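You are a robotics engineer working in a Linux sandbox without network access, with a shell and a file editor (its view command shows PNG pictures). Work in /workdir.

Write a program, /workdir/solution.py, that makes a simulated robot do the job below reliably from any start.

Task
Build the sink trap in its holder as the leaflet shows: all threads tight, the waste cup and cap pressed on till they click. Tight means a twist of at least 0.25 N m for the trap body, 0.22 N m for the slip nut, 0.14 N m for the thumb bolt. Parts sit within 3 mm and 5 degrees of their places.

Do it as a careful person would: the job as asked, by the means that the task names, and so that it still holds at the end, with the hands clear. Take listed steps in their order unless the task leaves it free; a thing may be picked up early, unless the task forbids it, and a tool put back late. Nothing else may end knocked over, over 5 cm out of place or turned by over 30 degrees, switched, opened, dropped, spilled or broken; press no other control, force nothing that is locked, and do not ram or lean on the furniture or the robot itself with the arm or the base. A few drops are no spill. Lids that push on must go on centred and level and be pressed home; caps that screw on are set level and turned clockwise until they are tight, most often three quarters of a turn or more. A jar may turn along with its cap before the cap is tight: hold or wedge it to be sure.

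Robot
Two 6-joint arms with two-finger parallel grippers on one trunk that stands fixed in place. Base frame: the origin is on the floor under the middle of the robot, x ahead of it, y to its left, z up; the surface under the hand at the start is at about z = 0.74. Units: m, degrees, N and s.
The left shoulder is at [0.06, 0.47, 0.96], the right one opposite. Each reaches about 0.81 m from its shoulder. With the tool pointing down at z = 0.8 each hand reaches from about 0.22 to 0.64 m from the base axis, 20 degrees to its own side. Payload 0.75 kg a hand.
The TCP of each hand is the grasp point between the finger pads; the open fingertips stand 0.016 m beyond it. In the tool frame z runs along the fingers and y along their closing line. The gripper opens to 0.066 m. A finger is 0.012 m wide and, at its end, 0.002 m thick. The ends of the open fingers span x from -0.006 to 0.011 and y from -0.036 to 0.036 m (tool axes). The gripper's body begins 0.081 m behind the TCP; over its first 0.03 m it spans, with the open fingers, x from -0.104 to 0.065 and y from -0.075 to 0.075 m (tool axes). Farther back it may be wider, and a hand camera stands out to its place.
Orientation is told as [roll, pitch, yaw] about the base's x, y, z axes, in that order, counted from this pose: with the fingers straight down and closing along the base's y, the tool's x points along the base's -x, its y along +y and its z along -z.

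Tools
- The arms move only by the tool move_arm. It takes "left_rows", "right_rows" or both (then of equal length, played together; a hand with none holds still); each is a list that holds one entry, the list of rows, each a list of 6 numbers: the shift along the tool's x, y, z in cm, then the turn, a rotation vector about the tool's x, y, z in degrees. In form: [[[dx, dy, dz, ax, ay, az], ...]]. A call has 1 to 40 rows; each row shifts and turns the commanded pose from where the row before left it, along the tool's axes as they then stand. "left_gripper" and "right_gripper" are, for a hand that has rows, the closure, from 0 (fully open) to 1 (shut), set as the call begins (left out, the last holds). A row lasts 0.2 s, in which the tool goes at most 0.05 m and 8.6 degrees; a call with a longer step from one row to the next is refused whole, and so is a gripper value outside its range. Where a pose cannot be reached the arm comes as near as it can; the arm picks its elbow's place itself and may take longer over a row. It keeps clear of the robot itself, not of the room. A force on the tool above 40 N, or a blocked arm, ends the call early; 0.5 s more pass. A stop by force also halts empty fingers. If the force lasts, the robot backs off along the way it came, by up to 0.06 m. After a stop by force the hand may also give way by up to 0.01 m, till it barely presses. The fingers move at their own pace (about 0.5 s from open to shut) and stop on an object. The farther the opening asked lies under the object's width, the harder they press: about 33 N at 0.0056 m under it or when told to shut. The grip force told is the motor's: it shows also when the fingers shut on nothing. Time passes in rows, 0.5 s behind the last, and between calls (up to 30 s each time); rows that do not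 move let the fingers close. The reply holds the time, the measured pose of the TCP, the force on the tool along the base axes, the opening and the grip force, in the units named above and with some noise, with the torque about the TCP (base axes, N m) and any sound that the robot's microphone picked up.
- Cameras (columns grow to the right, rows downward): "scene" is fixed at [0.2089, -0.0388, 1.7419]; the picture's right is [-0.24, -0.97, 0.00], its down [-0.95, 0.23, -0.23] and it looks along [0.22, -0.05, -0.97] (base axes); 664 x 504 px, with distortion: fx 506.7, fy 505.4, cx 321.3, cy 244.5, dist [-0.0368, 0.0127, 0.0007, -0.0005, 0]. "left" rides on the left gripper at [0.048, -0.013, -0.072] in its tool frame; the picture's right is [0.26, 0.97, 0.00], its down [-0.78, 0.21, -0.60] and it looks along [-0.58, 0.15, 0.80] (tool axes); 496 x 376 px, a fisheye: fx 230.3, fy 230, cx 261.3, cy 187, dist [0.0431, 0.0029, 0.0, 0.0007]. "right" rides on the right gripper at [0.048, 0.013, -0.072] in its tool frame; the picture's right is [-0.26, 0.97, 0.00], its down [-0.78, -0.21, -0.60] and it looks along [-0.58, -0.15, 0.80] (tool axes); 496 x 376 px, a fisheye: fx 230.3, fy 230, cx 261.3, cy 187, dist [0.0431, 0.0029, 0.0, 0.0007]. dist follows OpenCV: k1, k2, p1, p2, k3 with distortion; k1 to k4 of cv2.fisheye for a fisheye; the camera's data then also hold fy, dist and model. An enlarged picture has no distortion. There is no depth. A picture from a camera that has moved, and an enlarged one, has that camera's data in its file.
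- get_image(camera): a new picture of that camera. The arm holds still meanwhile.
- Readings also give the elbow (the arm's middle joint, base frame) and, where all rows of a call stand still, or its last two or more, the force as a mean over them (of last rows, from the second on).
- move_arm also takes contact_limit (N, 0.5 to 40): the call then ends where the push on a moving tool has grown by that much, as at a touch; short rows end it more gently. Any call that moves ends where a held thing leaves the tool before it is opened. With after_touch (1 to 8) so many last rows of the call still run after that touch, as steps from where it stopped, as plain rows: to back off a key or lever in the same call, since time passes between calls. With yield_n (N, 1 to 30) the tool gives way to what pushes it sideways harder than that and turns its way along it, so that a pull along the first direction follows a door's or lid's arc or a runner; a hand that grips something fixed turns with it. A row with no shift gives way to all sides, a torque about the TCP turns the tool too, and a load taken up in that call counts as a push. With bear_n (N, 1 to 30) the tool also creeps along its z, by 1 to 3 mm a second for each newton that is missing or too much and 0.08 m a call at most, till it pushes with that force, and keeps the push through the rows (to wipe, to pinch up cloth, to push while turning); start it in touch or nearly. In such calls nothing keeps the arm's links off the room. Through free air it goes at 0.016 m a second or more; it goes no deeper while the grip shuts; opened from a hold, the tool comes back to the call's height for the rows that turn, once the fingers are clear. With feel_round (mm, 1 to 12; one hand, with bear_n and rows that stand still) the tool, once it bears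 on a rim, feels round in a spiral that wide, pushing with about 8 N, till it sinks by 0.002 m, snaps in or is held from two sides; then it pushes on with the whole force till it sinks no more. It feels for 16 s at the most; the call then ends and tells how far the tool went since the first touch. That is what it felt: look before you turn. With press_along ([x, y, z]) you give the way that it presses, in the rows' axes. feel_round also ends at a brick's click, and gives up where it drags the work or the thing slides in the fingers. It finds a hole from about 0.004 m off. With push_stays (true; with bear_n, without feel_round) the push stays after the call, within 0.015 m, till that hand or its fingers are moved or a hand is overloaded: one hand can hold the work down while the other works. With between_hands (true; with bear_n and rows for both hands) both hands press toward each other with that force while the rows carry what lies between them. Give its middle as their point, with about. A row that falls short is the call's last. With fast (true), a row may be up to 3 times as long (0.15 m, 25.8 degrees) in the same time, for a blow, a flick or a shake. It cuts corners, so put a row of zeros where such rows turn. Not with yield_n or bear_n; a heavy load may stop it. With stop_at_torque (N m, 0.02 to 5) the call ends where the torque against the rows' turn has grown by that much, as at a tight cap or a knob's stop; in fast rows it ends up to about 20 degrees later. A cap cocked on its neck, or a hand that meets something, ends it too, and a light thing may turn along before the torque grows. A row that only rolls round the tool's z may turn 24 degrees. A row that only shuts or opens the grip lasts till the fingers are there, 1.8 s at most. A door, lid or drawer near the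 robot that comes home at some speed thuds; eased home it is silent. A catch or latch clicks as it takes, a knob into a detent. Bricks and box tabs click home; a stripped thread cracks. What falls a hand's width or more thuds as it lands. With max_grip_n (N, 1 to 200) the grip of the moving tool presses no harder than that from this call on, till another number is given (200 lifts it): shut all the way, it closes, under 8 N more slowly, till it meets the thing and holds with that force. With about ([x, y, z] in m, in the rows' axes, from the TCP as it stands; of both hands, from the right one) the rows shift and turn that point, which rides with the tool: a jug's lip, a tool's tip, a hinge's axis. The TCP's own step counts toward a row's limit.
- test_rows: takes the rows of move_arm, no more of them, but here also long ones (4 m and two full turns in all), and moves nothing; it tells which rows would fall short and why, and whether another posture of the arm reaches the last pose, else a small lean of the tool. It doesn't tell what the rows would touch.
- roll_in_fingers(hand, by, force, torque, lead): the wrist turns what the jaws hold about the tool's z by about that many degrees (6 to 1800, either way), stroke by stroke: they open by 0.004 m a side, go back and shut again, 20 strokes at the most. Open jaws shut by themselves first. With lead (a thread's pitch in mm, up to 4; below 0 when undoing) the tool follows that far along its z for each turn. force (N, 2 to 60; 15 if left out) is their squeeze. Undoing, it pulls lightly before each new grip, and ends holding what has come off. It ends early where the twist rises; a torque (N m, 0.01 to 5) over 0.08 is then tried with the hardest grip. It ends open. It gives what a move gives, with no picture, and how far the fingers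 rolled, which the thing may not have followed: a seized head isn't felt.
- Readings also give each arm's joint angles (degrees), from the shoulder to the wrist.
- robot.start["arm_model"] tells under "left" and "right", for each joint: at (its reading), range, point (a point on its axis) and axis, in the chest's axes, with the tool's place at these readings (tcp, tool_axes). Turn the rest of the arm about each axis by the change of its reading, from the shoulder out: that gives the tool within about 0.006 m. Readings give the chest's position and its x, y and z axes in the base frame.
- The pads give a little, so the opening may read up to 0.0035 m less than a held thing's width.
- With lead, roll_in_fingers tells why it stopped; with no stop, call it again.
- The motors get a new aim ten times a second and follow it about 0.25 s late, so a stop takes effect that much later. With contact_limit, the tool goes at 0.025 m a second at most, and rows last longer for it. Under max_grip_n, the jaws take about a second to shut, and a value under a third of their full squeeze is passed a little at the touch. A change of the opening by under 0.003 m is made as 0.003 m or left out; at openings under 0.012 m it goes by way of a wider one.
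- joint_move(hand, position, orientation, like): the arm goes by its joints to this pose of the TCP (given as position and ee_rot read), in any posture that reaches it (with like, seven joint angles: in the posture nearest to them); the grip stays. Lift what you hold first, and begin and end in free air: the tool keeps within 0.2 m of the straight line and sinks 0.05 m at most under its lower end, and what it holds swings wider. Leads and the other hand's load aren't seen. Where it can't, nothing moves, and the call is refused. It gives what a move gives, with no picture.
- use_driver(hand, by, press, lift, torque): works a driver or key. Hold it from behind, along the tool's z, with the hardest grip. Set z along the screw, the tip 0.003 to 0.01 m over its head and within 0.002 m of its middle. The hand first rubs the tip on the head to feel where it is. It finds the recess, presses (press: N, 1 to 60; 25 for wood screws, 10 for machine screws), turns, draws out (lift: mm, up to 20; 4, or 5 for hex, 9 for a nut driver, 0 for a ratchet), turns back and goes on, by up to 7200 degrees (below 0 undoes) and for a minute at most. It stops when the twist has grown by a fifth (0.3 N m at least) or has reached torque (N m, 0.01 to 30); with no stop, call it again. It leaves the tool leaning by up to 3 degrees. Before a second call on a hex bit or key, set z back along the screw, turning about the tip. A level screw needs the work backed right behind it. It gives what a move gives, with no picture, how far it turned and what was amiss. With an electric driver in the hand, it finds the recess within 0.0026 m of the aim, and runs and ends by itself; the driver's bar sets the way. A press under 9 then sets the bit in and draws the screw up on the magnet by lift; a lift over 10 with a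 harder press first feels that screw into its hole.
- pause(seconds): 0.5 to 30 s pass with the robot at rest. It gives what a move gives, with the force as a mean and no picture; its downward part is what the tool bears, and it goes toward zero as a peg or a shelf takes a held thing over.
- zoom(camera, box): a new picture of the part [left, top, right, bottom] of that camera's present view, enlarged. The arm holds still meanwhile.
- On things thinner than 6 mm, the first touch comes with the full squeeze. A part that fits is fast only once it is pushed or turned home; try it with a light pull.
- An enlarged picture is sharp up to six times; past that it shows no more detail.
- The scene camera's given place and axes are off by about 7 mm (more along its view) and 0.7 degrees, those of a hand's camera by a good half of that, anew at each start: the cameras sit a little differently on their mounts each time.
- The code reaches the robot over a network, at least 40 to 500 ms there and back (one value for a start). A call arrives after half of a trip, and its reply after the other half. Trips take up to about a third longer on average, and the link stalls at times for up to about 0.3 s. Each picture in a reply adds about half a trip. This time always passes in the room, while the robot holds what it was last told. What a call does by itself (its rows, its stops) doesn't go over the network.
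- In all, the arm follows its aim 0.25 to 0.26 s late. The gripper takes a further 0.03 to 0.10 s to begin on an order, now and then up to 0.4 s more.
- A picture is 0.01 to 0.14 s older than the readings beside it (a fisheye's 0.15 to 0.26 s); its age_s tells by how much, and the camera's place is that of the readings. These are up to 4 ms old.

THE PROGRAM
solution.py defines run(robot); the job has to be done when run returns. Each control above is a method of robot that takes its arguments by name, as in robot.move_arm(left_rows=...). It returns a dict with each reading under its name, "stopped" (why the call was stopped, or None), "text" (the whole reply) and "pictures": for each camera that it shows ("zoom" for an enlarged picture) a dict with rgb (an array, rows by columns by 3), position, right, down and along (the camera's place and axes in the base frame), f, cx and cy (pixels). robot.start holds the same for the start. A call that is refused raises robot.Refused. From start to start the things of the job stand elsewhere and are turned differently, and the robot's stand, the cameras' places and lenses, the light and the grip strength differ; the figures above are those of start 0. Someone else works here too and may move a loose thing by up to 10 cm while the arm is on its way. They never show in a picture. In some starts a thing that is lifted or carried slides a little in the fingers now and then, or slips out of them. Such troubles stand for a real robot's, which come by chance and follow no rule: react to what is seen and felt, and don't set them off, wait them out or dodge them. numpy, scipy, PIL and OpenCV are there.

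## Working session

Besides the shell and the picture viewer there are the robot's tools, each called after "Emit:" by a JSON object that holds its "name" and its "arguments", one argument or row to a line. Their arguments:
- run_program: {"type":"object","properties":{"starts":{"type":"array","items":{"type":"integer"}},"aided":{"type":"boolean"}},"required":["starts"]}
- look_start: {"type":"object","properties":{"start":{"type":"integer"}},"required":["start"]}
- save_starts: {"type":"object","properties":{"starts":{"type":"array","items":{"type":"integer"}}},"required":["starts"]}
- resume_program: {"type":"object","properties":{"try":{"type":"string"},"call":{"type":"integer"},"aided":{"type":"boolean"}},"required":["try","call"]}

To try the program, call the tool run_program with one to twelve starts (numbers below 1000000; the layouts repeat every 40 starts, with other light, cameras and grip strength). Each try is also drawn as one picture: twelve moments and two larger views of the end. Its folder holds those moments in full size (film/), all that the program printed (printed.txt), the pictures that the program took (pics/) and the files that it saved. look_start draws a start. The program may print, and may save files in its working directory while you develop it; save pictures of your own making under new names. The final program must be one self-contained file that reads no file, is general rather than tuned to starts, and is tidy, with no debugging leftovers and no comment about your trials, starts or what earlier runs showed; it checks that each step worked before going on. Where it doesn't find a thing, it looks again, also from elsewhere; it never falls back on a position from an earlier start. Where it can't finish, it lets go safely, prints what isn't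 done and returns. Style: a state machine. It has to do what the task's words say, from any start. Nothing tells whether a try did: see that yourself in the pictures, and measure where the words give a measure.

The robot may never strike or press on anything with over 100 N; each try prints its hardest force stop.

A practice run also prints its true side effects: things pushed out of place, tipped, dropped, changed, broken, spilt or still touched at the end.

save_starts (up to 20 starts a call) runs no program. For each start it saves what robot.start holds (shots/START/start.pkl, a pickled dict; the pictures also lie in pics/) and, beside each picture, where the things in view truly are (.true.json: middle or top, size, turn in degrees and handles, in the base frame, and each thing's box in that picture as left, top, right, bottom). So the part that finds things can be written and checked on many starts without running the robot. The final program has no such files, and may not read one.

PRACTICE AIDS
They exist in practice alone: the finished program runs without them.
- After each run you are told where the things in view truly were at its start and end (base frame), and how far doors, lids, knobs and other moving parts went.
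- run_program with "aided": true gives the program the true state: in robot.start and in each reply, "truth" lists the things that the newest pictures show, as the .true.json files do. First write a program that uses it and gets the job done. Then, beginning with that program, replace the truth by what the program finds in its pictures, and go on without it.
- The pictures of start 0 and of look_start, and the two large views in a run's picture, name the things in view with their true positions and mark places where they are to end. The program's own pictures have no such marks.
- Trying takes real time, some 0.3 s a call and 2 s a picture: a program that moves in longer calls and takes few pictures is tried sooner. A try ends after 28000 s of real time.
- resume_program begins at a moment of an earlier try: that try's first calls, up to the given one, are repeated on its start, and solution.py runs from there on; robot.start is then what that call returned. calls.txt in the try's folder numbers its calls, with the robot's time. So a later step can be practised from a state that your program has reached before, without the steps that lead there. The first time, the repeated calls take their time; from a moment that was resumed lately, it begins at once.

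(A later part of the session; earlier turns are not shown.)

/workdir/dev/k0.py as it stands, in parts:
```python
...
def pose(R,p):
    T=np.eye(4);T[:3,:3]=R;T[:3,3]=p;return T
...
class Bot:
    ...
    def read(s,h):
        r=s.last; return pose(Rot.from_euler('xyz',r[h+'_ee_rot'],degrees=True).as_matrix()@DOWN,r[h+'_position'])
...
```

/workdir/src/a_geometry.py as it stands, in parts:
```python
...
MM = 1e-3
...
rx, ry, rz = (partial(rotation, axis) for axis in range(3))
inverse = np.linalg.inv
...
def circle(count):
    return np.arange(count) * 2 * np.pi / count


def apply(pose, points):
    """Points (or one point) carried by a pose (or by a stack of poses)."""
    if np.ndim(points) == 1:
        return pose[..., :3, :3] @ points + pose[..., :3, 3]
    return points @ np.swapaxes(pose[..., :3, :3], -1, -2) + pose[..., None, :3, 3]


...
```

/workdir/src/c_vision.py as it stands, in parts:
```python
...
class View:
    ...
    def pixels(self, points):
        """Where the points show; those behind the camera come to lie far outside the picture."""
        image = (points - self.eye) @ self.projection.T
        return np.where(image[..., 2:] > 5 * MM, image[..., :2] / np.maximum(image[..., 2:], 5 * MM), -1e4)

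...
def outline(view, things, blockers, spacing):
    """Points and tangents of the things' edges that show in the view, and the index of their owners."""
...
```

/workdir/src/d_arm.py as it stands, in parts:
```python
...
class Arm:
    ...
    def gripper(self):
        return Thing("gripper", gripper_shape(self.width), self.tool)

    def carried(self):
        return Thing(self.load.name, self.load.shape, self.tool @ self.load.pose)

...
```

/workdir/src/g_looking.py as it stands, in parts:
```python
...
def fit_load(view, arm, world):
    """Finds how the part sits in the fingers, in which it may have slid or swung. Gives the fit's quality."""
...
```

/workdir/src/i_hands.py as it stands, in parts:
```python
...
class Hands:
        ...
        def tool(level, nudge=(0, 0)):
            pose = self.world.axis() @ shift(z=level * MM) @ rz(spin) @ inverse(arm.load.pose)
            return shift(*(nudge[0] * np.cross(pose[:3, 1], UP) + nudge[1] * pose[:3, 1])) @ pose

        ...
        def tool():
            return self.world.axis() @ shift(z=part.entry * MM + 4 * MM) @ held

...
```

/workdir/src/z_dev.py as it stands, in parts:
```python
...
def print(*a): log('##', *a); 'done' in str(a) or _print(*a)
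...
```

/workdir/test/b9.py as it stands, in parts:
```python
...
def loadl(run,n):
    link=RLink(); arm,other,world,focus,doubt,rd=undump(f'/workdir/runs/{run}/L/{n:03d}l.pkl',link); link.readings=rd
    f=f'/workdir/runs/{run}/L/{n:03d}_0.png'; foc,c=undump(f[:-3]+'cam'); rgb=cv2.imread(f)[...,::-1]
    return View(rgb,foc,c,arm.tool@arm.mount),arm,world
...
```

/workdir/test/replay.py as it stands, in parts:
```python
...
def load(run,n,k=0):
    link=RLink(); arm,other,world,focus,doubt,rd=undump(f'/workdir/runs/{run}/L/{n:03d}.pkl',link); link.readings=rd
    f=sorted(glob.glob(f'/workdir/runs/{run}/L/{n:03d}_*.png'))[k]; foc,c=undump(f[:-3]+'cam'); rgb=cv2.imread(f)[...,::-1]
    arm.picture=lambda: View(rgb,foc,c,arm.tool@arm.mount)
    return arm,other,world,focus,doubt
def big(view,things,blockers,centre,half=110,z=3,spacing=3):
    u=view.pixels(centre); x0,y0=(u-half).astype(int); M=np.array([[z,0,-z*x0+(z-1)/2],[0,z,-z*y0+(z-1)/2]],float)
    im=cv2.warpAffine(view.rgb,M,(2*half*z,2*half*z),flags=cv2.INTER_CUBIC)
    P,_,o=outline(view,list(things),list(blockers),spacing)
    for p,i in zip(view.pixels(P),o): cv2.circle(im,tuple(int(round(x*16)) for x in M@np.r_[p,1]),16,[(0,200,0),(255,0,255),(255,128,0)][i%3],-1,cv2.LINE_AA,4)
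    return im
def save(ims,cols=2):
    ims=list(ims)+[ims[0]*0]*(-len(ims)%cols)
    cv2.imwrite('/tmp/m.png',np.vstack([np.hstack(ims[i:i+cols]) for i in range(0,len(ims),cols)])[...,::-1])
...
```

```bash
cd /workdir; cat test/loads.py test/loads2.py test/b9.py; cat /tmp/var.py | head -60; ls runs | tail -14
```

```text
exec(open('/workdir/test/b9.py').read().split("if __name__")[0])
import re,multiprocessing as mp
def chains(run):
    out=[];last=None
    for l in open(f'/workdir/runs/{run}/out.txt',errors='ignore'):
        if l.startswith('take ['): last=None
        m=re.match(r'\s+load(\d+) q(\S+) w\S+ \[(.*?)\] \[(.*?)\] err\[(.*?)\] tilt (\d+)/(\d+)',l)
        if not m: continue
        n=int(m[1]); f=lambda s:np.array(re.findall(r'-?\d+\.?\d*',s),float)
        if last is None: last=[]; out.append(last)
        last.append((n,np.r_[f(m[3])*DEG,f(m[4])*MM],f(m[5])*MM,int(m[7])))
    return out
def work(a):
    run,ch,variant=a; pose=None; res=[]; fn=VAR[variant]
    for n,d,err,tt in ch:
        v,arm,w=loadl(run,n); p=PARTS[arm.load.name]; mid=np.array([.0147*(p.sides==1),0,p.height/2])
        true=apply(arm.tool@twisted(arm.load.pose,d),mid)-w.board.pose[:3,:3]@err
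        if pose is not None: arm.load.pose=pose
        q=fn(v,arm,w); pose=arm.load.pose
        e=(apply(arm.carried().pose,mid)-true)/MM
        res.append((run,n,p.name,q,norm(e[:2]),e[2],tilt_of(arm.carried().pose)/DEG,tt))
    return res
VAR={'old':fit_load}
if os.path.exists('/tmp/var.py'): exec(open('/tmp/var.py').read())
if __name__=='__main__':
    runs=[os.path.basename(d) for r in sys.argv[1].split(',') for d in sorted(glob.glob(f'/workdir/runs/{r}_start*')) if not d.endswith('034_start2')]
    for variant in sys.argv[2:]:
        with mp.Pool(4) as P: R=[r for c in P.map(work,[(run,ch,variant) for run in runs for ch in chains(run)],1) for r in c]
        pickle.dump(R,open(f'/tmp/loads_{variant}.pkl','wb')); print(variant)
        for p in STEPS:
            X=np.array([r[3:] for r in R if r[2]==p.name and r[7]<20])
            print(f'  {p.name:20s} n{len(X):3d} q {X[:,0].mean():.2f}/{X[:,0].min():.2f} xy rms {np.sqrt((X[:,1]**2).mean()):.2f} max {X[:,1].max():.1f} z {X[:,2].mean():.1f}±{X[:,2].std():.1f} max {abs(X[:,2]).max():.1f}')
import pickle,sys
from itertools import groupby
for v in sys.argv[2:]:
    R=[r for r in pickle.load(open(f'/tmp/loads_{v}.pkl','rb')) if sys.argv[1] in r[2]]
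    print(v)
    for k,g in groupby(R,lambda r:r[0]): print(' ',k[4:],' '.join(f'{r[4]:.1f}'+('*' if r[7]>20 else f'({r[7]})') for r in list(g)[:22]))
exec(open('/workdir/test/replay.py').read())
def loadl(run,n):
    link=RLink(); arm,other,world,focus,doubt,rd=undump(f'/workdir/runs/{run}/L/{n:03d}l.pkl',link); link.readings=rd
    f=f'/workdir/runs/{run}/L/{n:03d}_0.png'; foc,c=undump(f[:-3]+'cam'); rgb=cv2.imread(f)[...,::-1]
    return View(rgb,foc,c,arm.tool@arm.mount),arm,world
if __name__=='__main__':
  ims=[]
  for n in (103,104,106):
    v,arm,w=loadl('034_start9',n); c=apply(arm.carried().pose,np.array([0,0,.02]))
    a=big(v,[arm.carried()],[arm.gripper()],c,half=60,z=5,spacing=4); q=fit_load(v,arm,w); b=big(v,[arm.carried()],[arm.gripper()],c,half=60,z=5,spacing=4); ims+=[a,b]; print(q)
  save(ims[0::2]+ims[1::2],3)
def make(tight,bonus,enough):
  def f(view,arm,world):
    carried, blockers = arm.carried(), [arm.gripper(), *world.trap]
    spin = part_freedoms(carried, 0, 0)[1]
    def fits():
        for scale in (tight,1, 2, 2, 4, 4):
            play = Freedom.within([carried], arm.tool @ shift(*PAD), (2*min(scale,1), 4 * scale, 2*min(scale,1)), (1.5 * scale, min(scale*2,1), 1.5 * scale))
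            fit = Fit(view, [carried], blockers, [play, spin]); fit.b=bonus*(scale<1)
            if scale>=1: fit.hunt(0, rounds=4 + scale, spacing=7)
            yield fit.refine()
    def rating(fit): return fit.quality() - 0.005 * norm((fit.placed(carried) - carried.pose)[:3, 3]) / MM+fit.b
    fit = best_fit(fits(), enough, rating)
    if fit.quality() > FAIR_FIT: arm.load.pose = inverse(arm.tool) @ fit.placed(carried)
    return fit.quality()
  return f
VAR.update(a=make(.25,0,SURE_FIT),b=make(.25,.03,.8),c=make(.12,.03,.8))
034_start0
034_start14
034_start15
034_start19
034_start2
034_start26
034_start3
034_start31
034_start33
034_start4
034_start5
034_start9
035_start14
035_start19
```

```bash
cd /workdir; for s in 4 26; do echo == $s; awk '/^take \[thumb bolt\]/{f=1} /^screw \[thumb bolt\]/{f=0} f' runs/034_start$s/out.txt | grep -v travel | cut -c1-170 | head -90; done
```

```text
== 4
take [thumb bolt] call 572 t1136.9 real 2671 cpu 110
  look100 r q0.70 st0.67 d0.5° [-0.7 -0.9  0. ] focus0.70 [ 1.   2.5  0.8] 3° err[ 0.3 -0.5 -0.3] tilt 92/90 0.5s
    glide#575 z34.0 [ 1.2 -0.1  1. ] 0.5° F[-1.1 -2.5  0.2]
  look101 r q0.69 st0.66 d0.1° [-0.2  0.   0. ] focus0.75 [ 0.  0. -0.] 0° err[ 0.3 -0.4 -0.3] tilt 92/90 0.4s
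    glide#577 z22.1 [ 1.2  0.6  2.7] 0.4° F[-2.8 -5.3  0.8]
    glide#578 z20.7 [ 0.2  1.5  1.3] 0.3° F[-1.6 -1.7 -0.2]
    glide#579 z20.8 [ 0.2  1.4  1.4] 0.2° F[-1.4 -2.9  0.6]
    glide#580 z11.2 [ 1.2  0.9  2. ] 0.3° F[-1.6 -5.2  0.2]
    glide#581 z11.9 [ 2.4  2.7  2.7] 0.6° F[-0.4 -0.4 -0.6]
    glide#582 z11.1 [ 1.4  0.7  1.9] 0.4° F[ 0.2 -1.2 -0.4]
    glide#583 z10.7 [ 1.3  1.1  1.5] 0.4° F[-0.7 -2.6  0.5]
    squeeze#584 w18.5 gf31.0
    glide#585 z50.8 [ 0.1  1.6 -1. ] 0.1° F[ 0.6  1.6 -1. ]
   load102 q0.69 w18.5 [ 0.1 -2.  -0.1] [ 0.4 -1.   0.1] err[ 0.1  0.1  0. ] tilt 90/90
insert [thumb bolt] call 586 t1167.2 real 2710 cpu 113
  look103 r q0.78 st0.76 d0.3° [ 1.6 -0.2 -0.5] top err[ 0.2  0.4 -0.5] tilt 0/0 0.4s
   load103 q0.80 w18.5 [-0.2  0.5  1.1] [ 0.2  0.1 -0.5] err[ 0.4 -0.   0. ] tilt 1/2
    glide#590 z250.8 [ 0.5  0.7 -0.3] 0.2° F[ 0.3  3.3 -0.3]
  look104 r q0.76 st0.73 d0.1° [-0.4  0.3  0.3] top err[ 0.   0.3 -0.4] tilt 0/0 0.3s
   load104 q0.81 w18.5 [-0.3 -2.8  0.4] [-0.3  0.3 -1.6] err[-1.6 -0.4  1. ] tilt 3/1
    glide#592 z250.0 [-0.4  0.2  0. ] 0.3° F[-0.9 -1.7 -1.1]
    glide#593 z241.8 [ 0.   1.2 -0.2] 0.3° F[ 2.2  2.8 -1. ]
    glide#594 z240.9 [ 0.3  1.  -1.1] 0.2° F[ 0.6  1.5 -0.5]
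    glide#595 z242.2 [ 0.4  0.3  0.1] 0.2° F[-2.  -3.7 -1.8]
  look105 r q0.78 st0.76 d0.2° [-0.1 -0.2 -0.1] top err[-0.3  0.3 -0.3] tilt 0/0 0.3s
   load105 q0.80 w18.5 [-0.3  3.8  0.1] [ 1.7  0.4 -3.4] err[-4.  -1.3  1.7] tilt 4/2
    glide#597 z244.2 [ 2.9 -0.5  2.3] 0.4° F[ 3.   3.3  0.2]
    glide#598 z243.1 [-0.1  0.3  1.1] 0.3° F[-0.3  0.3 -0.5]
  look106 r q0.76 st0.74 d0.1° [ 0.2  0.1  0.1] top err[-0.4  0.4 -0.4] tilt 0/0 0.3s
   load106 q0.80 w18.5 [ 0.3 -0.   0.1] [-0.  -0.1  0.4] err[-3.9 -1.1  1.3] tilt 0/2
    glide#600 z242.8 [ 0.7 -0.6  0.8] 0.1° F[ 0.9  2.2  0.3]
    glide#601 z239.7 [-0.3 -0.7 -2.3] 0.4° F[-2.5 -1.6 -0.9]
    glide#602 z241.3 [ 0.3 -0.6 -0.7] 0.3° F[-0.5 -2.4 -1.9]
    glide#603 z242.3 [ 0.1 -0.3  0.3] 0.2° F[-1.6 -2.  -1. ]
    glide#604 z237.3 [ 0.8 -0.1  4.3] 0.6° F[ 0.  -0.2  3.3]
    glide#605 z237.7 [ 0.8  0.2  4.7] 0.5° F[ 0.7  0.1  3.7]
    glide#606 z237.3 [ 0.8 -0.3  4.4] 0.5° F[-0.1  1.4  2.2]
    glide#607 z250.1 [ 0.1  0.   0.1] 0.1° F[ 0.4 -1.4 -0.9]
  look107 r q0.75 st0.73 d0.0° [ 0.  -0.  -0.2] top err[-0.3  0.3 -0.4] tilt 0/0 0.3s
   load107 q0.76 w18.5 [ 0.2 -1.3 -0.1] [-0.6 -0.1  0.3] err[-4.1 -0.6  1.4] tilt 1/1
    glide#609 z249.5 [-1.3  0.6 -0. ] 0.2° F[-0.9 -1.3 -0.4]
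    glide#610 z243.5 [ 0.4 -0.6  1.9] 0.3° F[ 0.2 -1.2 -2. ]
    glide#611 z240.3 [-0.   0.6 -1.2] 0.2° F[-0.1 -1.2 -1.2]
    glide#612 z243.4 [ 1.1 -0.1  1.9] 0.5° F[ 2.2  1.6 -0.9]
  look108 r q0.76 st0.74 d0.0° [-0.   0.   0.1] top err[-0.2  0.4 -0.4] tilt 0/0 0.3s
   load108 q0.81 w18.5 [-0.2 -0.2 -0.2] [ 0.2  0.1 -1. ] err[-5.1 -1.   1.4] tilt 1/0
    glide#614 z241.2 [ 0.8 -0.7  0. ] 0.1° F[-0.5 -1.3 -1.3]
    glide#615 z241.6 [ 0.6 -0.3  0.4] 0.2° F[ 0.7  0.5 -1.5]
    glide#616 z237.4 [ 0.8  0.4  5.2] 0.6° F[-1.9 -2.1  1.5]
    glide#617 z237.1 [ 0.5  0.   5. ] 0.5° F[-1.2 -1.8  2.1]
    glide#618 z238.2 [ 1.2  0.8  6. ] 0.9° F[ 1.3  3.7 -0.5]
    glide#619 z248.2 [-1.1 -0.3 -1. ] 0.2° F[ 0.1 -0.8 -1.9]
  look109 r q0.76 st0.73 d0.1° [ 0. -0. -0.] top err[-0.3  0.6 -0.4] tilt 0/0 0.3s
   load109 q0.85 w18.5 [-0.2 -0.2 -0.4] [-0.1 -0.2  0.5] err[-4.8 -0.8  1.8] tilt 0/0
    glide#621 z241.9 [-0.3 -0.4  0.5] 0.1° F[-1.3 -0.4 -1.5]
  look110 r q0.77 st0.75 d0.1° [-0.2 -0.1  0. ] top err[-0.2  0.5 -0.5] tilt 0/0 0.3s
   load110 q0.80 w18.5 [ 0.3 -0.4 -0.2] [ 0.1 -0.1 -0.4] err[-4.8 -1.5  1.9] tilt 1/1
    glide#623 z242.1 [-0.2 -0.   1. ] 0.4° F[ 4.1  4.1 -0.6]
    glide#624 z237.3 [ 0.6 -0.4  5.2] 0.7° F[-0.9 -0.1  1. ]
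    glide#625 z237.2 [ 0.5  0.3  5.1] 0.6° F[-2.2 -4.4  2. ]
    glide#626 z237.3 [ 0.7  0.1  5.2] 0.5° F[-0.4  0.4  1.3]
    glide#627 z248.3 [-0.8  3.  -0.8] 0.3° F[ 1.4  3.6  0.4]
    glide#628 z249.1 [-1.1  0.9 -0. ] 0.1° F[-1.6 -1.2 -2. ]
    glide#629 z248.9 [-0.3 -0.1 -0.2] 0.2° F[ 0.   0.6 -1.2]
  look111 r q0.75 st0.73 d0.1° [ 0.1  0.1  0.1] top err[-0.2  0.6 -0.4] tilt 0/0 0.3s
   load111 q0.80 w18.5 [-0.1 -0.6 -0.1] [-0.3 -0.1  0.2] err[-5.3 -1.5  2.2] tilt 1/1
    glide#631 z241.9 [-0.  -0.9  1. ] 0.1° F[ 0.6  0.1 -0.8]
    glide#632 z240.6 [-1.4 -0.4 -0.3] 0.5° F[-0.6  0.  -0.9]
    glide#633 z241.2 [-0.5 -0.5  0.3] 0.3° F[ 0.1  1.3 -1.6]
  look112 r q0.78 st0.76 d0.1° [-0.4 -0.1 -0.2] top err[-0.2  0.7 -0.2] tilt 0/0 0.2s
   load112 q0.80 w18.5 [ 1.4 -0.2  0.3] [ 0.2 -0.2 -0.1] err[-5.  -1.6  2.1] tilt 0/2
    glide#635 z241.4 [-0.5 -1.2  0.2] 0.3° F[-0.1 -0.5 -1.5]
    glide#636 z242.3 [-0.4 -0.2  1.1] 0.3° F[ 0.7  2.  -0.4]
  look113 r q0.78 st0.76 d0.1° [-0.  -0.2 -0.2] top err[-0.1  0.6 -0.3] tilt 0/0 0.3s
   load113 q0.80 w18.5 [-0.6  1.2 -0.5] [ 0.3 -0.1  0. ] err[-4.8 -1.2  1.9] tilt 1/2
    glide#638 z243.5 [-0.5  0.7  2. ] 0.4° F[ 1.   1.2 -0.9]
    glide#639 z241.1 [-0.8  0.5 -0.4] 0.2° F[ 1.3  2.2 -0.5]
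    glide#640 z242.4 [ 1.3 -1.2  0.9] 0.4° F[ 0.9  0.8 -0.4]
    glide#641 z241.4 [-0.2 -0.5 -0.1] 0.1° F[ 0.2  0.  -1.9]
    glide#642 z237.5 [ 0.9 -0.2  5. ] 0.6° F[-0.7 -2.6  2.2]
    glide#643 z237.0 [ 1.5 -0.8  4.5] 0.4° F[-0.1 -1.   3.8]
    glide#644 z236.8 [ 1.4 -0.7  4.3] 0.5° F[ 3.   3.5  0. ]
    glide#645 z249.0 [-0.6 -1.2 -0.5] 0.1° F[-0.5  0.4 -1. ]
  look114 r q0.74 st0.72 d0.1° [ 0.2  0.1  0.2] top err[-1.1 -0.2 -0.4] tilt 0/0 0.3s
   load114 q0.84 w18.5 [-0.6  0.1  0.3] [-0.2  0.2  0.3] err[-5.  -1.3  2. ] tilt 1/1
    glide#647 z243.4 [ 1.2 -1.8  2. ] 0.3° F[ 1.7  1.9  0. ]
    glide#648 z242.0 [-0.6 -1.5  0.6] 0.3° F[-0.1 -1.6 -0.9]
    glide#649 z240.1 [-0.6 -1.7 -1.3] 0.6° F[-0.8 -2.2 -1.7]
  look115 r q0.77 st0.75 d0.1° [-0.1  0.2  0.2] top err[-1.2 -0.3 -0.3] tilt 0/0 0.3s
   load115 q0.79 w18.5 [ 0.5  0.3 -0.1] [ 0.2 -0.2 -0.3] err[-4.6 -1.8  2. ] tilt 1/1
== 26
take [thumb bolt] call 448 t826.3 real 2112 cpu 82
  look85 r q0.82 st0.77 d0.4° [-1.8  0.6  0. ] focus0.76 [ 0.   1.   0.2] 0° err[ 0.5  1.  -0.1] tilt 90/90 0.2s
    glide#451 z34.3 [ 0.9 -0.1  1.3] 0.4° F[ 2.3  0.9 -0.6]
  look86 r q0.82 st0.78 d0.1° [ 0.1 -0.1 -0.1] focus0.78 [-0.1 -0.2  0.2] 1° err[ 0.6  0.8  0.1] tilt 90/90 0.2s
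    glide#453 z21.2 [ 1.1  0.2  1.2] 0.3° F[ 0.   0.7 -0.8]
    glide#454 z10.7 [ 0.3  0.4  0.5] 0.2° F[ 0.6  0.8 -0.1]
    squeeze#455 w18.6 gf32.9
    glide#456 z50.2 [ 0.3 -0.7 -0.1] 0.2° F[ 2.4  0.3 -1.5]
   load87 q0.81 w18.6 [-0.4  0.4 -0.5] [ 0.5 -0.6 -1.6] err[ 0.3 -0.2  0.5] tilt 90/90
stage [thumb bolt] call 457 t844.6 real 2142 cpu 83
  look88 r q0.78 st0.78 d0.3° [ 0.1  0.7  0.1] top err[-1.2  0.3 -0.6] tilt 0/0 0.1s
   load88 q0.83 w18.6 [ 0.2  0.5  0.2] [ 0.2  0.2 -0.5] err[ 0.3  0.5  0.4] tilt 91/90
    glide#460 z21.7 [ 0.6  0.4  0.4] 0.3° F[ 2.2  2.6 -1.9]
  look89 r q0.68 st0.66 d0.1° [-0.  -0.  -0.1] top err[-1.4  0.2 -0.7] tilt 0/0 0.2s
   load89 q0.83 w18.6 [-0.1  0.  -0. ] [ 0.  -0.  -0.1] err[ 0.5  0.4  1. ] tilt 90/90
    glide#462 z10.2 [ 0.8  1.3  1.6] 0.5° F[ 2.4  0.9  0.2]
    glide#463 z10.3 [ 0.7  1.3  1.6] 0.5° F[ 3.7  1.2  1.3]
    glide#464 z10.2 [ 0.7  1.3  1.6] 0.5° F[ 2.2  1.4  0.5]
    glide#466 z60.4 [-1.4 -0.8 -0.7] 0.2° F[-0.2  0.3 -1. ]
plan [thumb bolt] call 466 t858.9 real 2177 cpu 84
  pick left 52 cost 1.2 at [ 441.5 -130.4  757.6] tilt 90 
take [thumb bolt] call 466 t858.9 real 2177 cpu 84
  look90 l q0.87 st0.88 d0.4° [-1.3 -0.  -1.6] focus0.83 [ 1.1  0.8  0.2] 1° err[-0.3 -0.   0. ] tilt 89/90 0.2s
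    glide#471 z31.3 [-1.5  0.3 -1.2] 0.4° F[-0.1 -0.6  0.4]
  look91 l q0.85 st0.90 d0.1° [ 0.2  0.3 -0.1] focus0.79 [-0.2  0.1  0.7] 1° err[-0.5  0.2  0.4] tilt 90/90 0.2s
    glide#473 z20.5 [ 2.3  1.1  0.8] 0.2° F[ 0.   0.7  0.6]
    glide#474 z20.2 [ 1.3  1.   0.5] 0.3° F[-1.1  2.2  0.3]
    glide#475 z19.5 [-0.7 -0.3 -0.3] 0.3° F[-0.5  1.3  0.2]
    glide#476 z9.9 [-1.   0.1 -0.5] 0.3° F[-1.1  1.8  0.1]
    glide#477 z11.4 [ 0.2 -0.7  1.1] 0.0° F[-1.   2.5  0.4]
    squeeze#478 w18.4 gf32.9
    glide#479 z48.1 [-0.5  0.4 -2.7] 0.2° F[ 1.3 -0.8 -1.3]
   load92 q0.82 w18.4 [ 0.1  0.3 -0.2] [ 0.6 -0.7 -0.3] err[-0.4  0.8  0.4] tilt 90/90
insert [thumb bolt] call 480 t891.4 real 2220 cpu 85
  look93 l q0.83 st0.82 d0.4° [ 0.8  0.1  0.5] top err[-1.5 -0.  -0.3] tilt 0/0 0.2s
   load93 q0.80 w18.4 [ 0.3  0.2  0.2] [ 0.1 -0.  -0. ] err[-1.  -0.5 -0.2] tilt 0/1
    glide#484 z249.0 [-1.8 -0.2 -2.4] 0.6° F[ 0.4 -0.4 -0.8]
    glide#485 z248.9 [-1.6  0.6 -2.6] 0.2° F[-2.   2.1 -2.1]
    glide#486 z249.0 [ 0.3  0.  -2.4] 0.5° F[ 2.9 -2.5  1. ]
  look94 l q0.82 st0.81 d0.2° [ 0.2  0.3  0.7] top err[-1.4  0.  -0.3] tilt 0/0 0.2s
   load94 q0.80 w18.4 [ 0.2  3.4 -0.5] [ 1.3 -0.4 -2.9] err[-2.9  0.9  1.2] tilt 3/1
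    glide#488 z247.2 [ 0.2  0.  -3.5] 0.4° F[ 2.8 -2.5  0.2]
    glide#489 z247.9 [ 0.2 -0.9 -2.9] 0.4° F[ 1.2 -1.8 -0.8]
    glide#490 z250.1 [ 0.8  0.2 -0.6] 0.4° F[ 3.5 -3.9  0.9]
  look95 l q0.81 st0.79 d0.1° [-0.  -0.3 -0.4] top err[-1.5  0.1 -0.3] tilt 0/0 0.2s
   load95 q0.80 w18.4 [-0.5 -3.3  0.1] [-0.8 -0.1 -0.9] err[-4.3  0.2  1.2] tilt 4/5
    glide#492 z248.9 [-1.1  0.7 -0.7] 0.3° F[-2.8  2.4 -1.9]
  look96 l q0.82 st0.80 d0.1° [ 0.3 -0.1  0.1] top err[-1.2  0.2 -0.2] tilt 0/0 0.2s
   load96 q0.81 w18.4 [-0.4  2.8 -0.5] [ 1.  -0.1 -1. ] err[-3.8 -0.1  2.4] tilt 3/1
    glide#494 z248.4 [ 0.5 -0.2 -1.6] 0.4° F[ 0.2 -1.7 -0.6]
    glide#495 z240.5 [-0.5  1.4 -1.5] 0.5° F[-3.2  3.1 -1.7]
    glide#496 z240.8 [-0.1  0.3 -1.2] 0.2° F[-2.2  2.1 -0.9]
    glide#497 z243.5 [ 0.2 -1.3  1.5] 0.3° F[ 2.3 -2.6 -0.3]
  look97 l q0.81 st0.80 d0.1° [-0.1  0.1  0.1] top err[-1.1  0.2 -0.4] tilt 0/0 0.2s
   load97 q0.81 w18.4 [-0.3  0.5 -0. ] [ 0.1  0.1 -0. ] err[-4.1  0.9  1.8] tilt 0/4
    glide#499 z239.4 [-0.2 -0.4 -2.5] 0.3° F[ 0.9 -3.1 -1.3]
    glide#500 z240.0 [-0.1 -0.6 -1.9] 0.2° F[-0.3  0.5 -1.1]
    glide#501 z240.9 [ 0.3 -0.2 -1. ] 0.1° F[ 4.5 -3.6  0.7]
  look98 l q0.81 st0.79 d0.1° [ 0.2 -0.   0.2] top err[-1.2  0.3 -0.4] tilt 0/0 0.1s
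   load98 q0.81 w18.4 [-0.2  1.5 -0.7] [ 0.3 -0.2 -0.3] err[-4.5  0.8  1.1] tilt 1/4
    glide#503 z241.7 [ 0.4 -0.3 -0.4] 0.1° F[ 2.1 -1.5 -2. ]
  look99 l q0.80 st0.78 d0.1° [ 0.3 -0.   0.4] top err[-0.8  0.3 -0.5] tilt 0/0 0.1s
   load99 q0.80 w18.4 [-1.  -2.2 -0.2] [-0.6  0.  -0.2] err[-4.2  1.1  1.7] tilt 3/6
    glide#505 z241.2 [ 0.1  0.7 -0.1] 0.2° F[-1.8  1.5 -1.7]
    glide#506 z240.7 [-0.5  0.1 -0.6] 0.4° F[ 0.3  1.6 -1.7]
    glide#507 z237.7 [ 0.2 -1.   5.4] 0.6° F[-0.8  0.5  3.4]
    glide#508 z237.6 [ 0.3 -0.7  5.3] 0.6° F[ 0.5 -1.   3.2]
    glide#509 z237.9 [ 0.4 -0.7  5.6] 0.6° F[-1.8  2.   1.7]
    glide#510 z248.1 [ 0.5  0.2 -1.2] 0.2° F[ 3.1 -3.1 -0.3]
  look100 l q0.80 st0.79 d0.1° [-0.1 -0.  -0.3] top err[-0.6  0.5 -0.3] tilt 0/0 0.2s
   load100 q0.79 w18.4 [-0.3  3.4 -0.2] [ 1.4  0.1 -0.4] err[-4.6  1.5  0.6] tilt 3/4
    glide#512 z251.7 [ 0.7  0.3  1.1] 0.2° F[ 2.9 -3.1 -0.2]
  look101 l q0.81 st0.79 d0.0° [ 0.3 -0.1 -0.3] top err[-0.7  0.4 -0.4] tilt 0/0 0.2s
   load101 q0.79 w18.4 [ 0.1 -0.8 -0.3] [-0.7 -0.1  1.1] err[-2.8  1.2  0. ] tilt 1/7
    glide#514 z247.9 [-1.8 -0.9 -2.5] 0.5° F[-1.5  0.9 -2.1]
    glide#515 z249.3 [ 0.1  0.9 -1.1] 0.2° F[ 0.4  1.  -0.8]
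    glide#516 z244.5 [ 0.2  0.5  2.1] 0.2° F[ 1.1 -2.2 -0.1]
    glide#517 z244.3 [-0.3 -0.1  1.9] 0.2° F[-1.1  1.1 -2.4]
    glide#518 z241.8 [-0.   0.2 -0.6] 0.2° F[ 0.5  1.  -1.1]
  look102 l q0.80 st0.78 d0.1° [ 0.1  0.2  0.5] top err[-0.5  0.3 -0.6] tilt 0/0 0.2s
   load102 q0.79 w18.4 [-0.4 -2.3 -0.1] [-0.7 -0.  -0.5] err[-3.5  1.1  1.8] tilt 2/6
    glide#520 z241.2 [-1.1 -0.6 -0.1] 0.3° F[-0.2  0.  -0.3]
    glide#521 z239.8 [-0.4  0.2 -1.5] 0.4° F[-1.4  1.2 -1.4]
    glide#522 z241.4 [ 0.4 -0.4  0.1] 0.3° F[ 1.1 -0.5 -1.1]
  look103 l q0.81 st0.79 d0.1° [ 0.2  0.1 -0.1] top err[-0.6  0.4 -0.3] tilt 0/0 0.3s
   load103 q0.79 w18.4 [ 0.3  1.8 -0.7] [ 0.6 -0.2  0.4] err[-3.3  0.8  1.2] tilt 1/4
    glide#524 z243.4 [ 1.1  0.6  1. ] 0.3° F[ 1.5 -1.7 -0.4]
    glide#525 z242.1 [ 0.1  0.3 -0.3] 0.2° F[-1.   1.6 -2. ]
  look104 l q0.82 st0.80 d0.1° [-0.2 -0.3  0.2] top err[-0.3  0.6 -0.4] tilt 0/0 0.1s
   load104 q0.77 w18.4 [-0.2  0.6  0.2] [ 0.   0.3  0.3] err[-2.4  1.4  0.8] tilt 1/6
```

```bash
cd /workdir; cat > test/b10.py <<'EOF'
exec(open('/workdir/test/b9.py').read().split("if __name__")[0])
run=sys.argv[1]; ns=list(map(int,sys.argv[2:]))
v,arm,w=loadl(run,ns[0]); fit_load(v,arm,w); p0=arm.load.pose.copy()
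a=[];b=[]
for n in ns:
    v,arm,w=loadl(run,n); q=fit_load(v,arm,w); c=apply(arm.tool@p0,np.array([0,0,.02]))
    b.append(big(v,[arm.carried()],[arm.gripper()],c,half=100,z=3,spacing=5))
    arm.load.pose=p0; a.append(big(v,[arm.carried()],[arm.gripper()],c,half=100,z=3,spacing=5))
    print(n,q,v.focal,v.size)
save(a+b,len(ns))
EOF
python3 test/b10.py 034_start4 103 105 109
```

```text
103 0.7850094466311828 179.2 [496 496]
105 0.7955625543590734 179.2 [496 496]
109 0.8396718082711981 179.2 [496 496]
```

View /tmp/m.png

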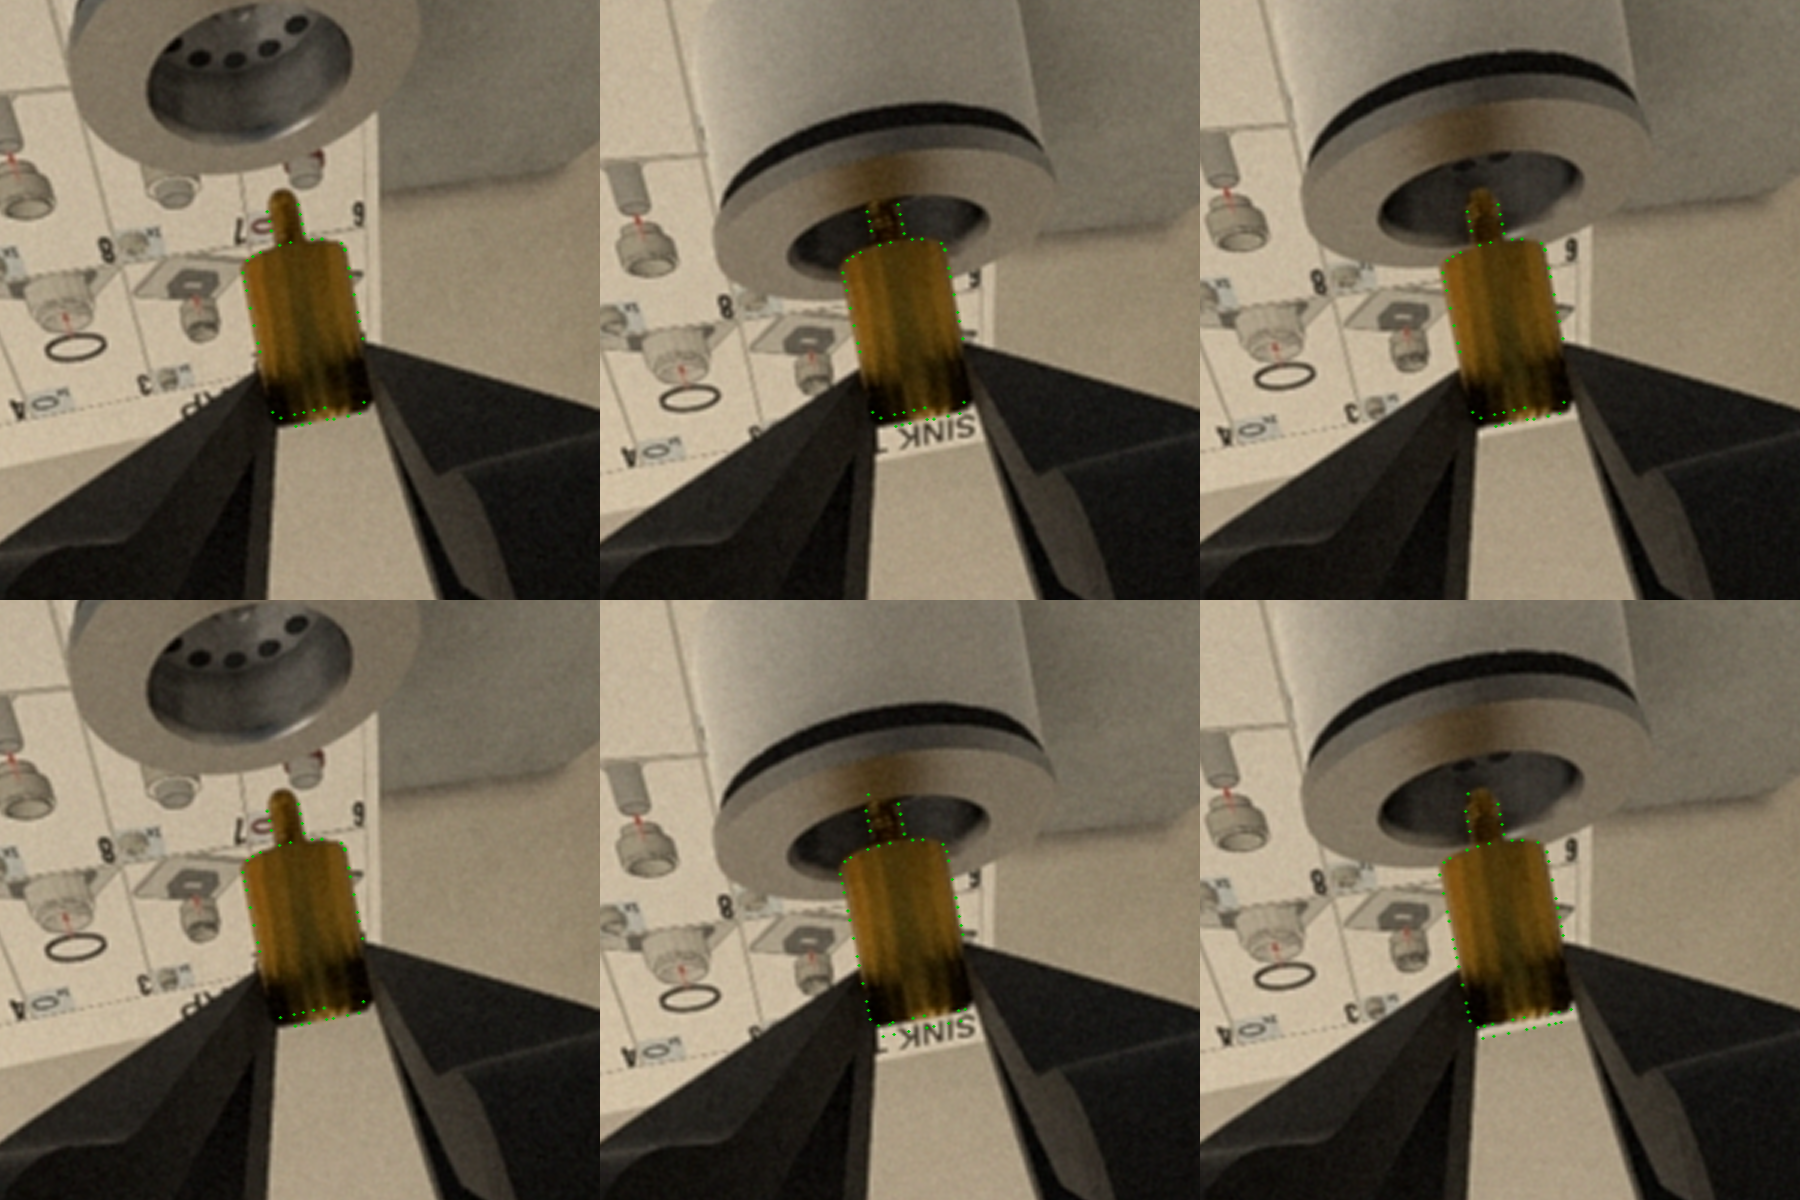

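```bash
cd /workdir; grep -n "load.*w18" runs/034_start*/out.txt | awk -F'[: ]+' '{print $1,$3,$4,$NF}' | sed 's/runs.034_start//; s/.out.txt//' | awk '{a[$1]=a[$1]" "$2"("$4")"} END{for(k in a) print k, substr(a[k],1,200)}'; cat > test/b11.py <<'EOF'
exec(open('/workdir/test/b9.py').read().split("if __name__")[0])
ims=[]
for run,n in [x.split(':') for x in sys.argv[1:]]:
    v,arm,w=loadl('034_start'+run,int(n)); fit_load(v,arm,w); P=arm.carried().pose
    # rectified picture: plane through the axis, facing the camera
    e=apply(inverse(P),v.eye); a=np.arctan2(e[1],e[0]); F=P@rz(a)
    Y,Z=np.meshgrid(np.arange(-15,15,.0625),np.arange(48,-6,-.0625)); pts=apply(F,np.stack([0*Y,Y,Z],-1).reshape(-1,3)*MM)
    u=v.pixels(pts).reshape(*Y.shape,2).astype(np.float32); im=cv2.remap(v.rgb,u,None,cv2.INTER_CUBIC)
    im=np.clip((im/255.)**.7*290,0,255).astype(np.uint8)
    O,_,_=outline(v,[arm.carried()],[arm.gripper()],3); O=apply(inverse(F),O); E=apply(inverse(F),v.eye); O=E+(O-E)*(E[0]/(E[0]-O[:,:1]))
    for p in O/MM: cv2.circle(im,(int((p[1]+15)*16),int((48-p[2])*16)),2,(0,255,0),-1)
    print(run,n,E/MM); ims.append(im)
save(ims,len(ims))
EOF
python3 test/b11.py 4:102 4:103 26:92 26:93
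```

```text
0  load94(90/90) load95(90/90) load96(90/90) load99(89/90) load100(1/1) load101(1/0) load102(1/1) load103(3/1) load104(4/2) load105(1/2)
3  load91(108/110) load92(1/1) load93(1/2) load94(1/2) load95(0/1) load96(0/1)
4  load102(90/90) load103(1/2) load104(3/1) load105(4/2) load106(0/2) load107(1/1) load108(1/0) load109(0/0) load110(1/1) load111(1/1) load112(0/2) load113(1/2) load114(1/1) load115(1/1) load116(1/1) lo
5  load96(88/92) load97(2/4) load98(2/2) load99(1/0)
9  load98(89/90) load99(90/91) load100(90/91) load103(91/90) load104(6/2) load105(1/8) load106(1/8) load107(2/7) load108(1/6) load109(2/8) load110(3/7) load111(1/5) load112(3/6) load113(2/3) load114(1/5
15  load95(90/89) load96(90/89) load97(90/90) load100(90/90) load101(1/1) load102(6/1) load103(1/6) load104(3/6) load105(0/3) load106(3/3) load107(0/6) load108(0/6) load109(1/6) load110(0/6) load111(1/6)
26  load87(90/90) load88(91/90) load89(90/90) load92(90/90) load93(0/1) load94(3/1) load95(4/5) load96(3/1) load97(0/4) load98(1/4) load99(3/6) load100(3/4) load101(1/7) load102(2/6) load103(1/4) load104
33  load98(87/90) load99(1/3) load100(1/2) load101(1/1) load102(1/1) load103(1/1)
4 102 [101.7   0.   44.1]
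4 103 [101.86   0.    42.24]
26 92 [95.21 -0.   51.3 ]
26 93 [92.36 -0.   46.63]
```

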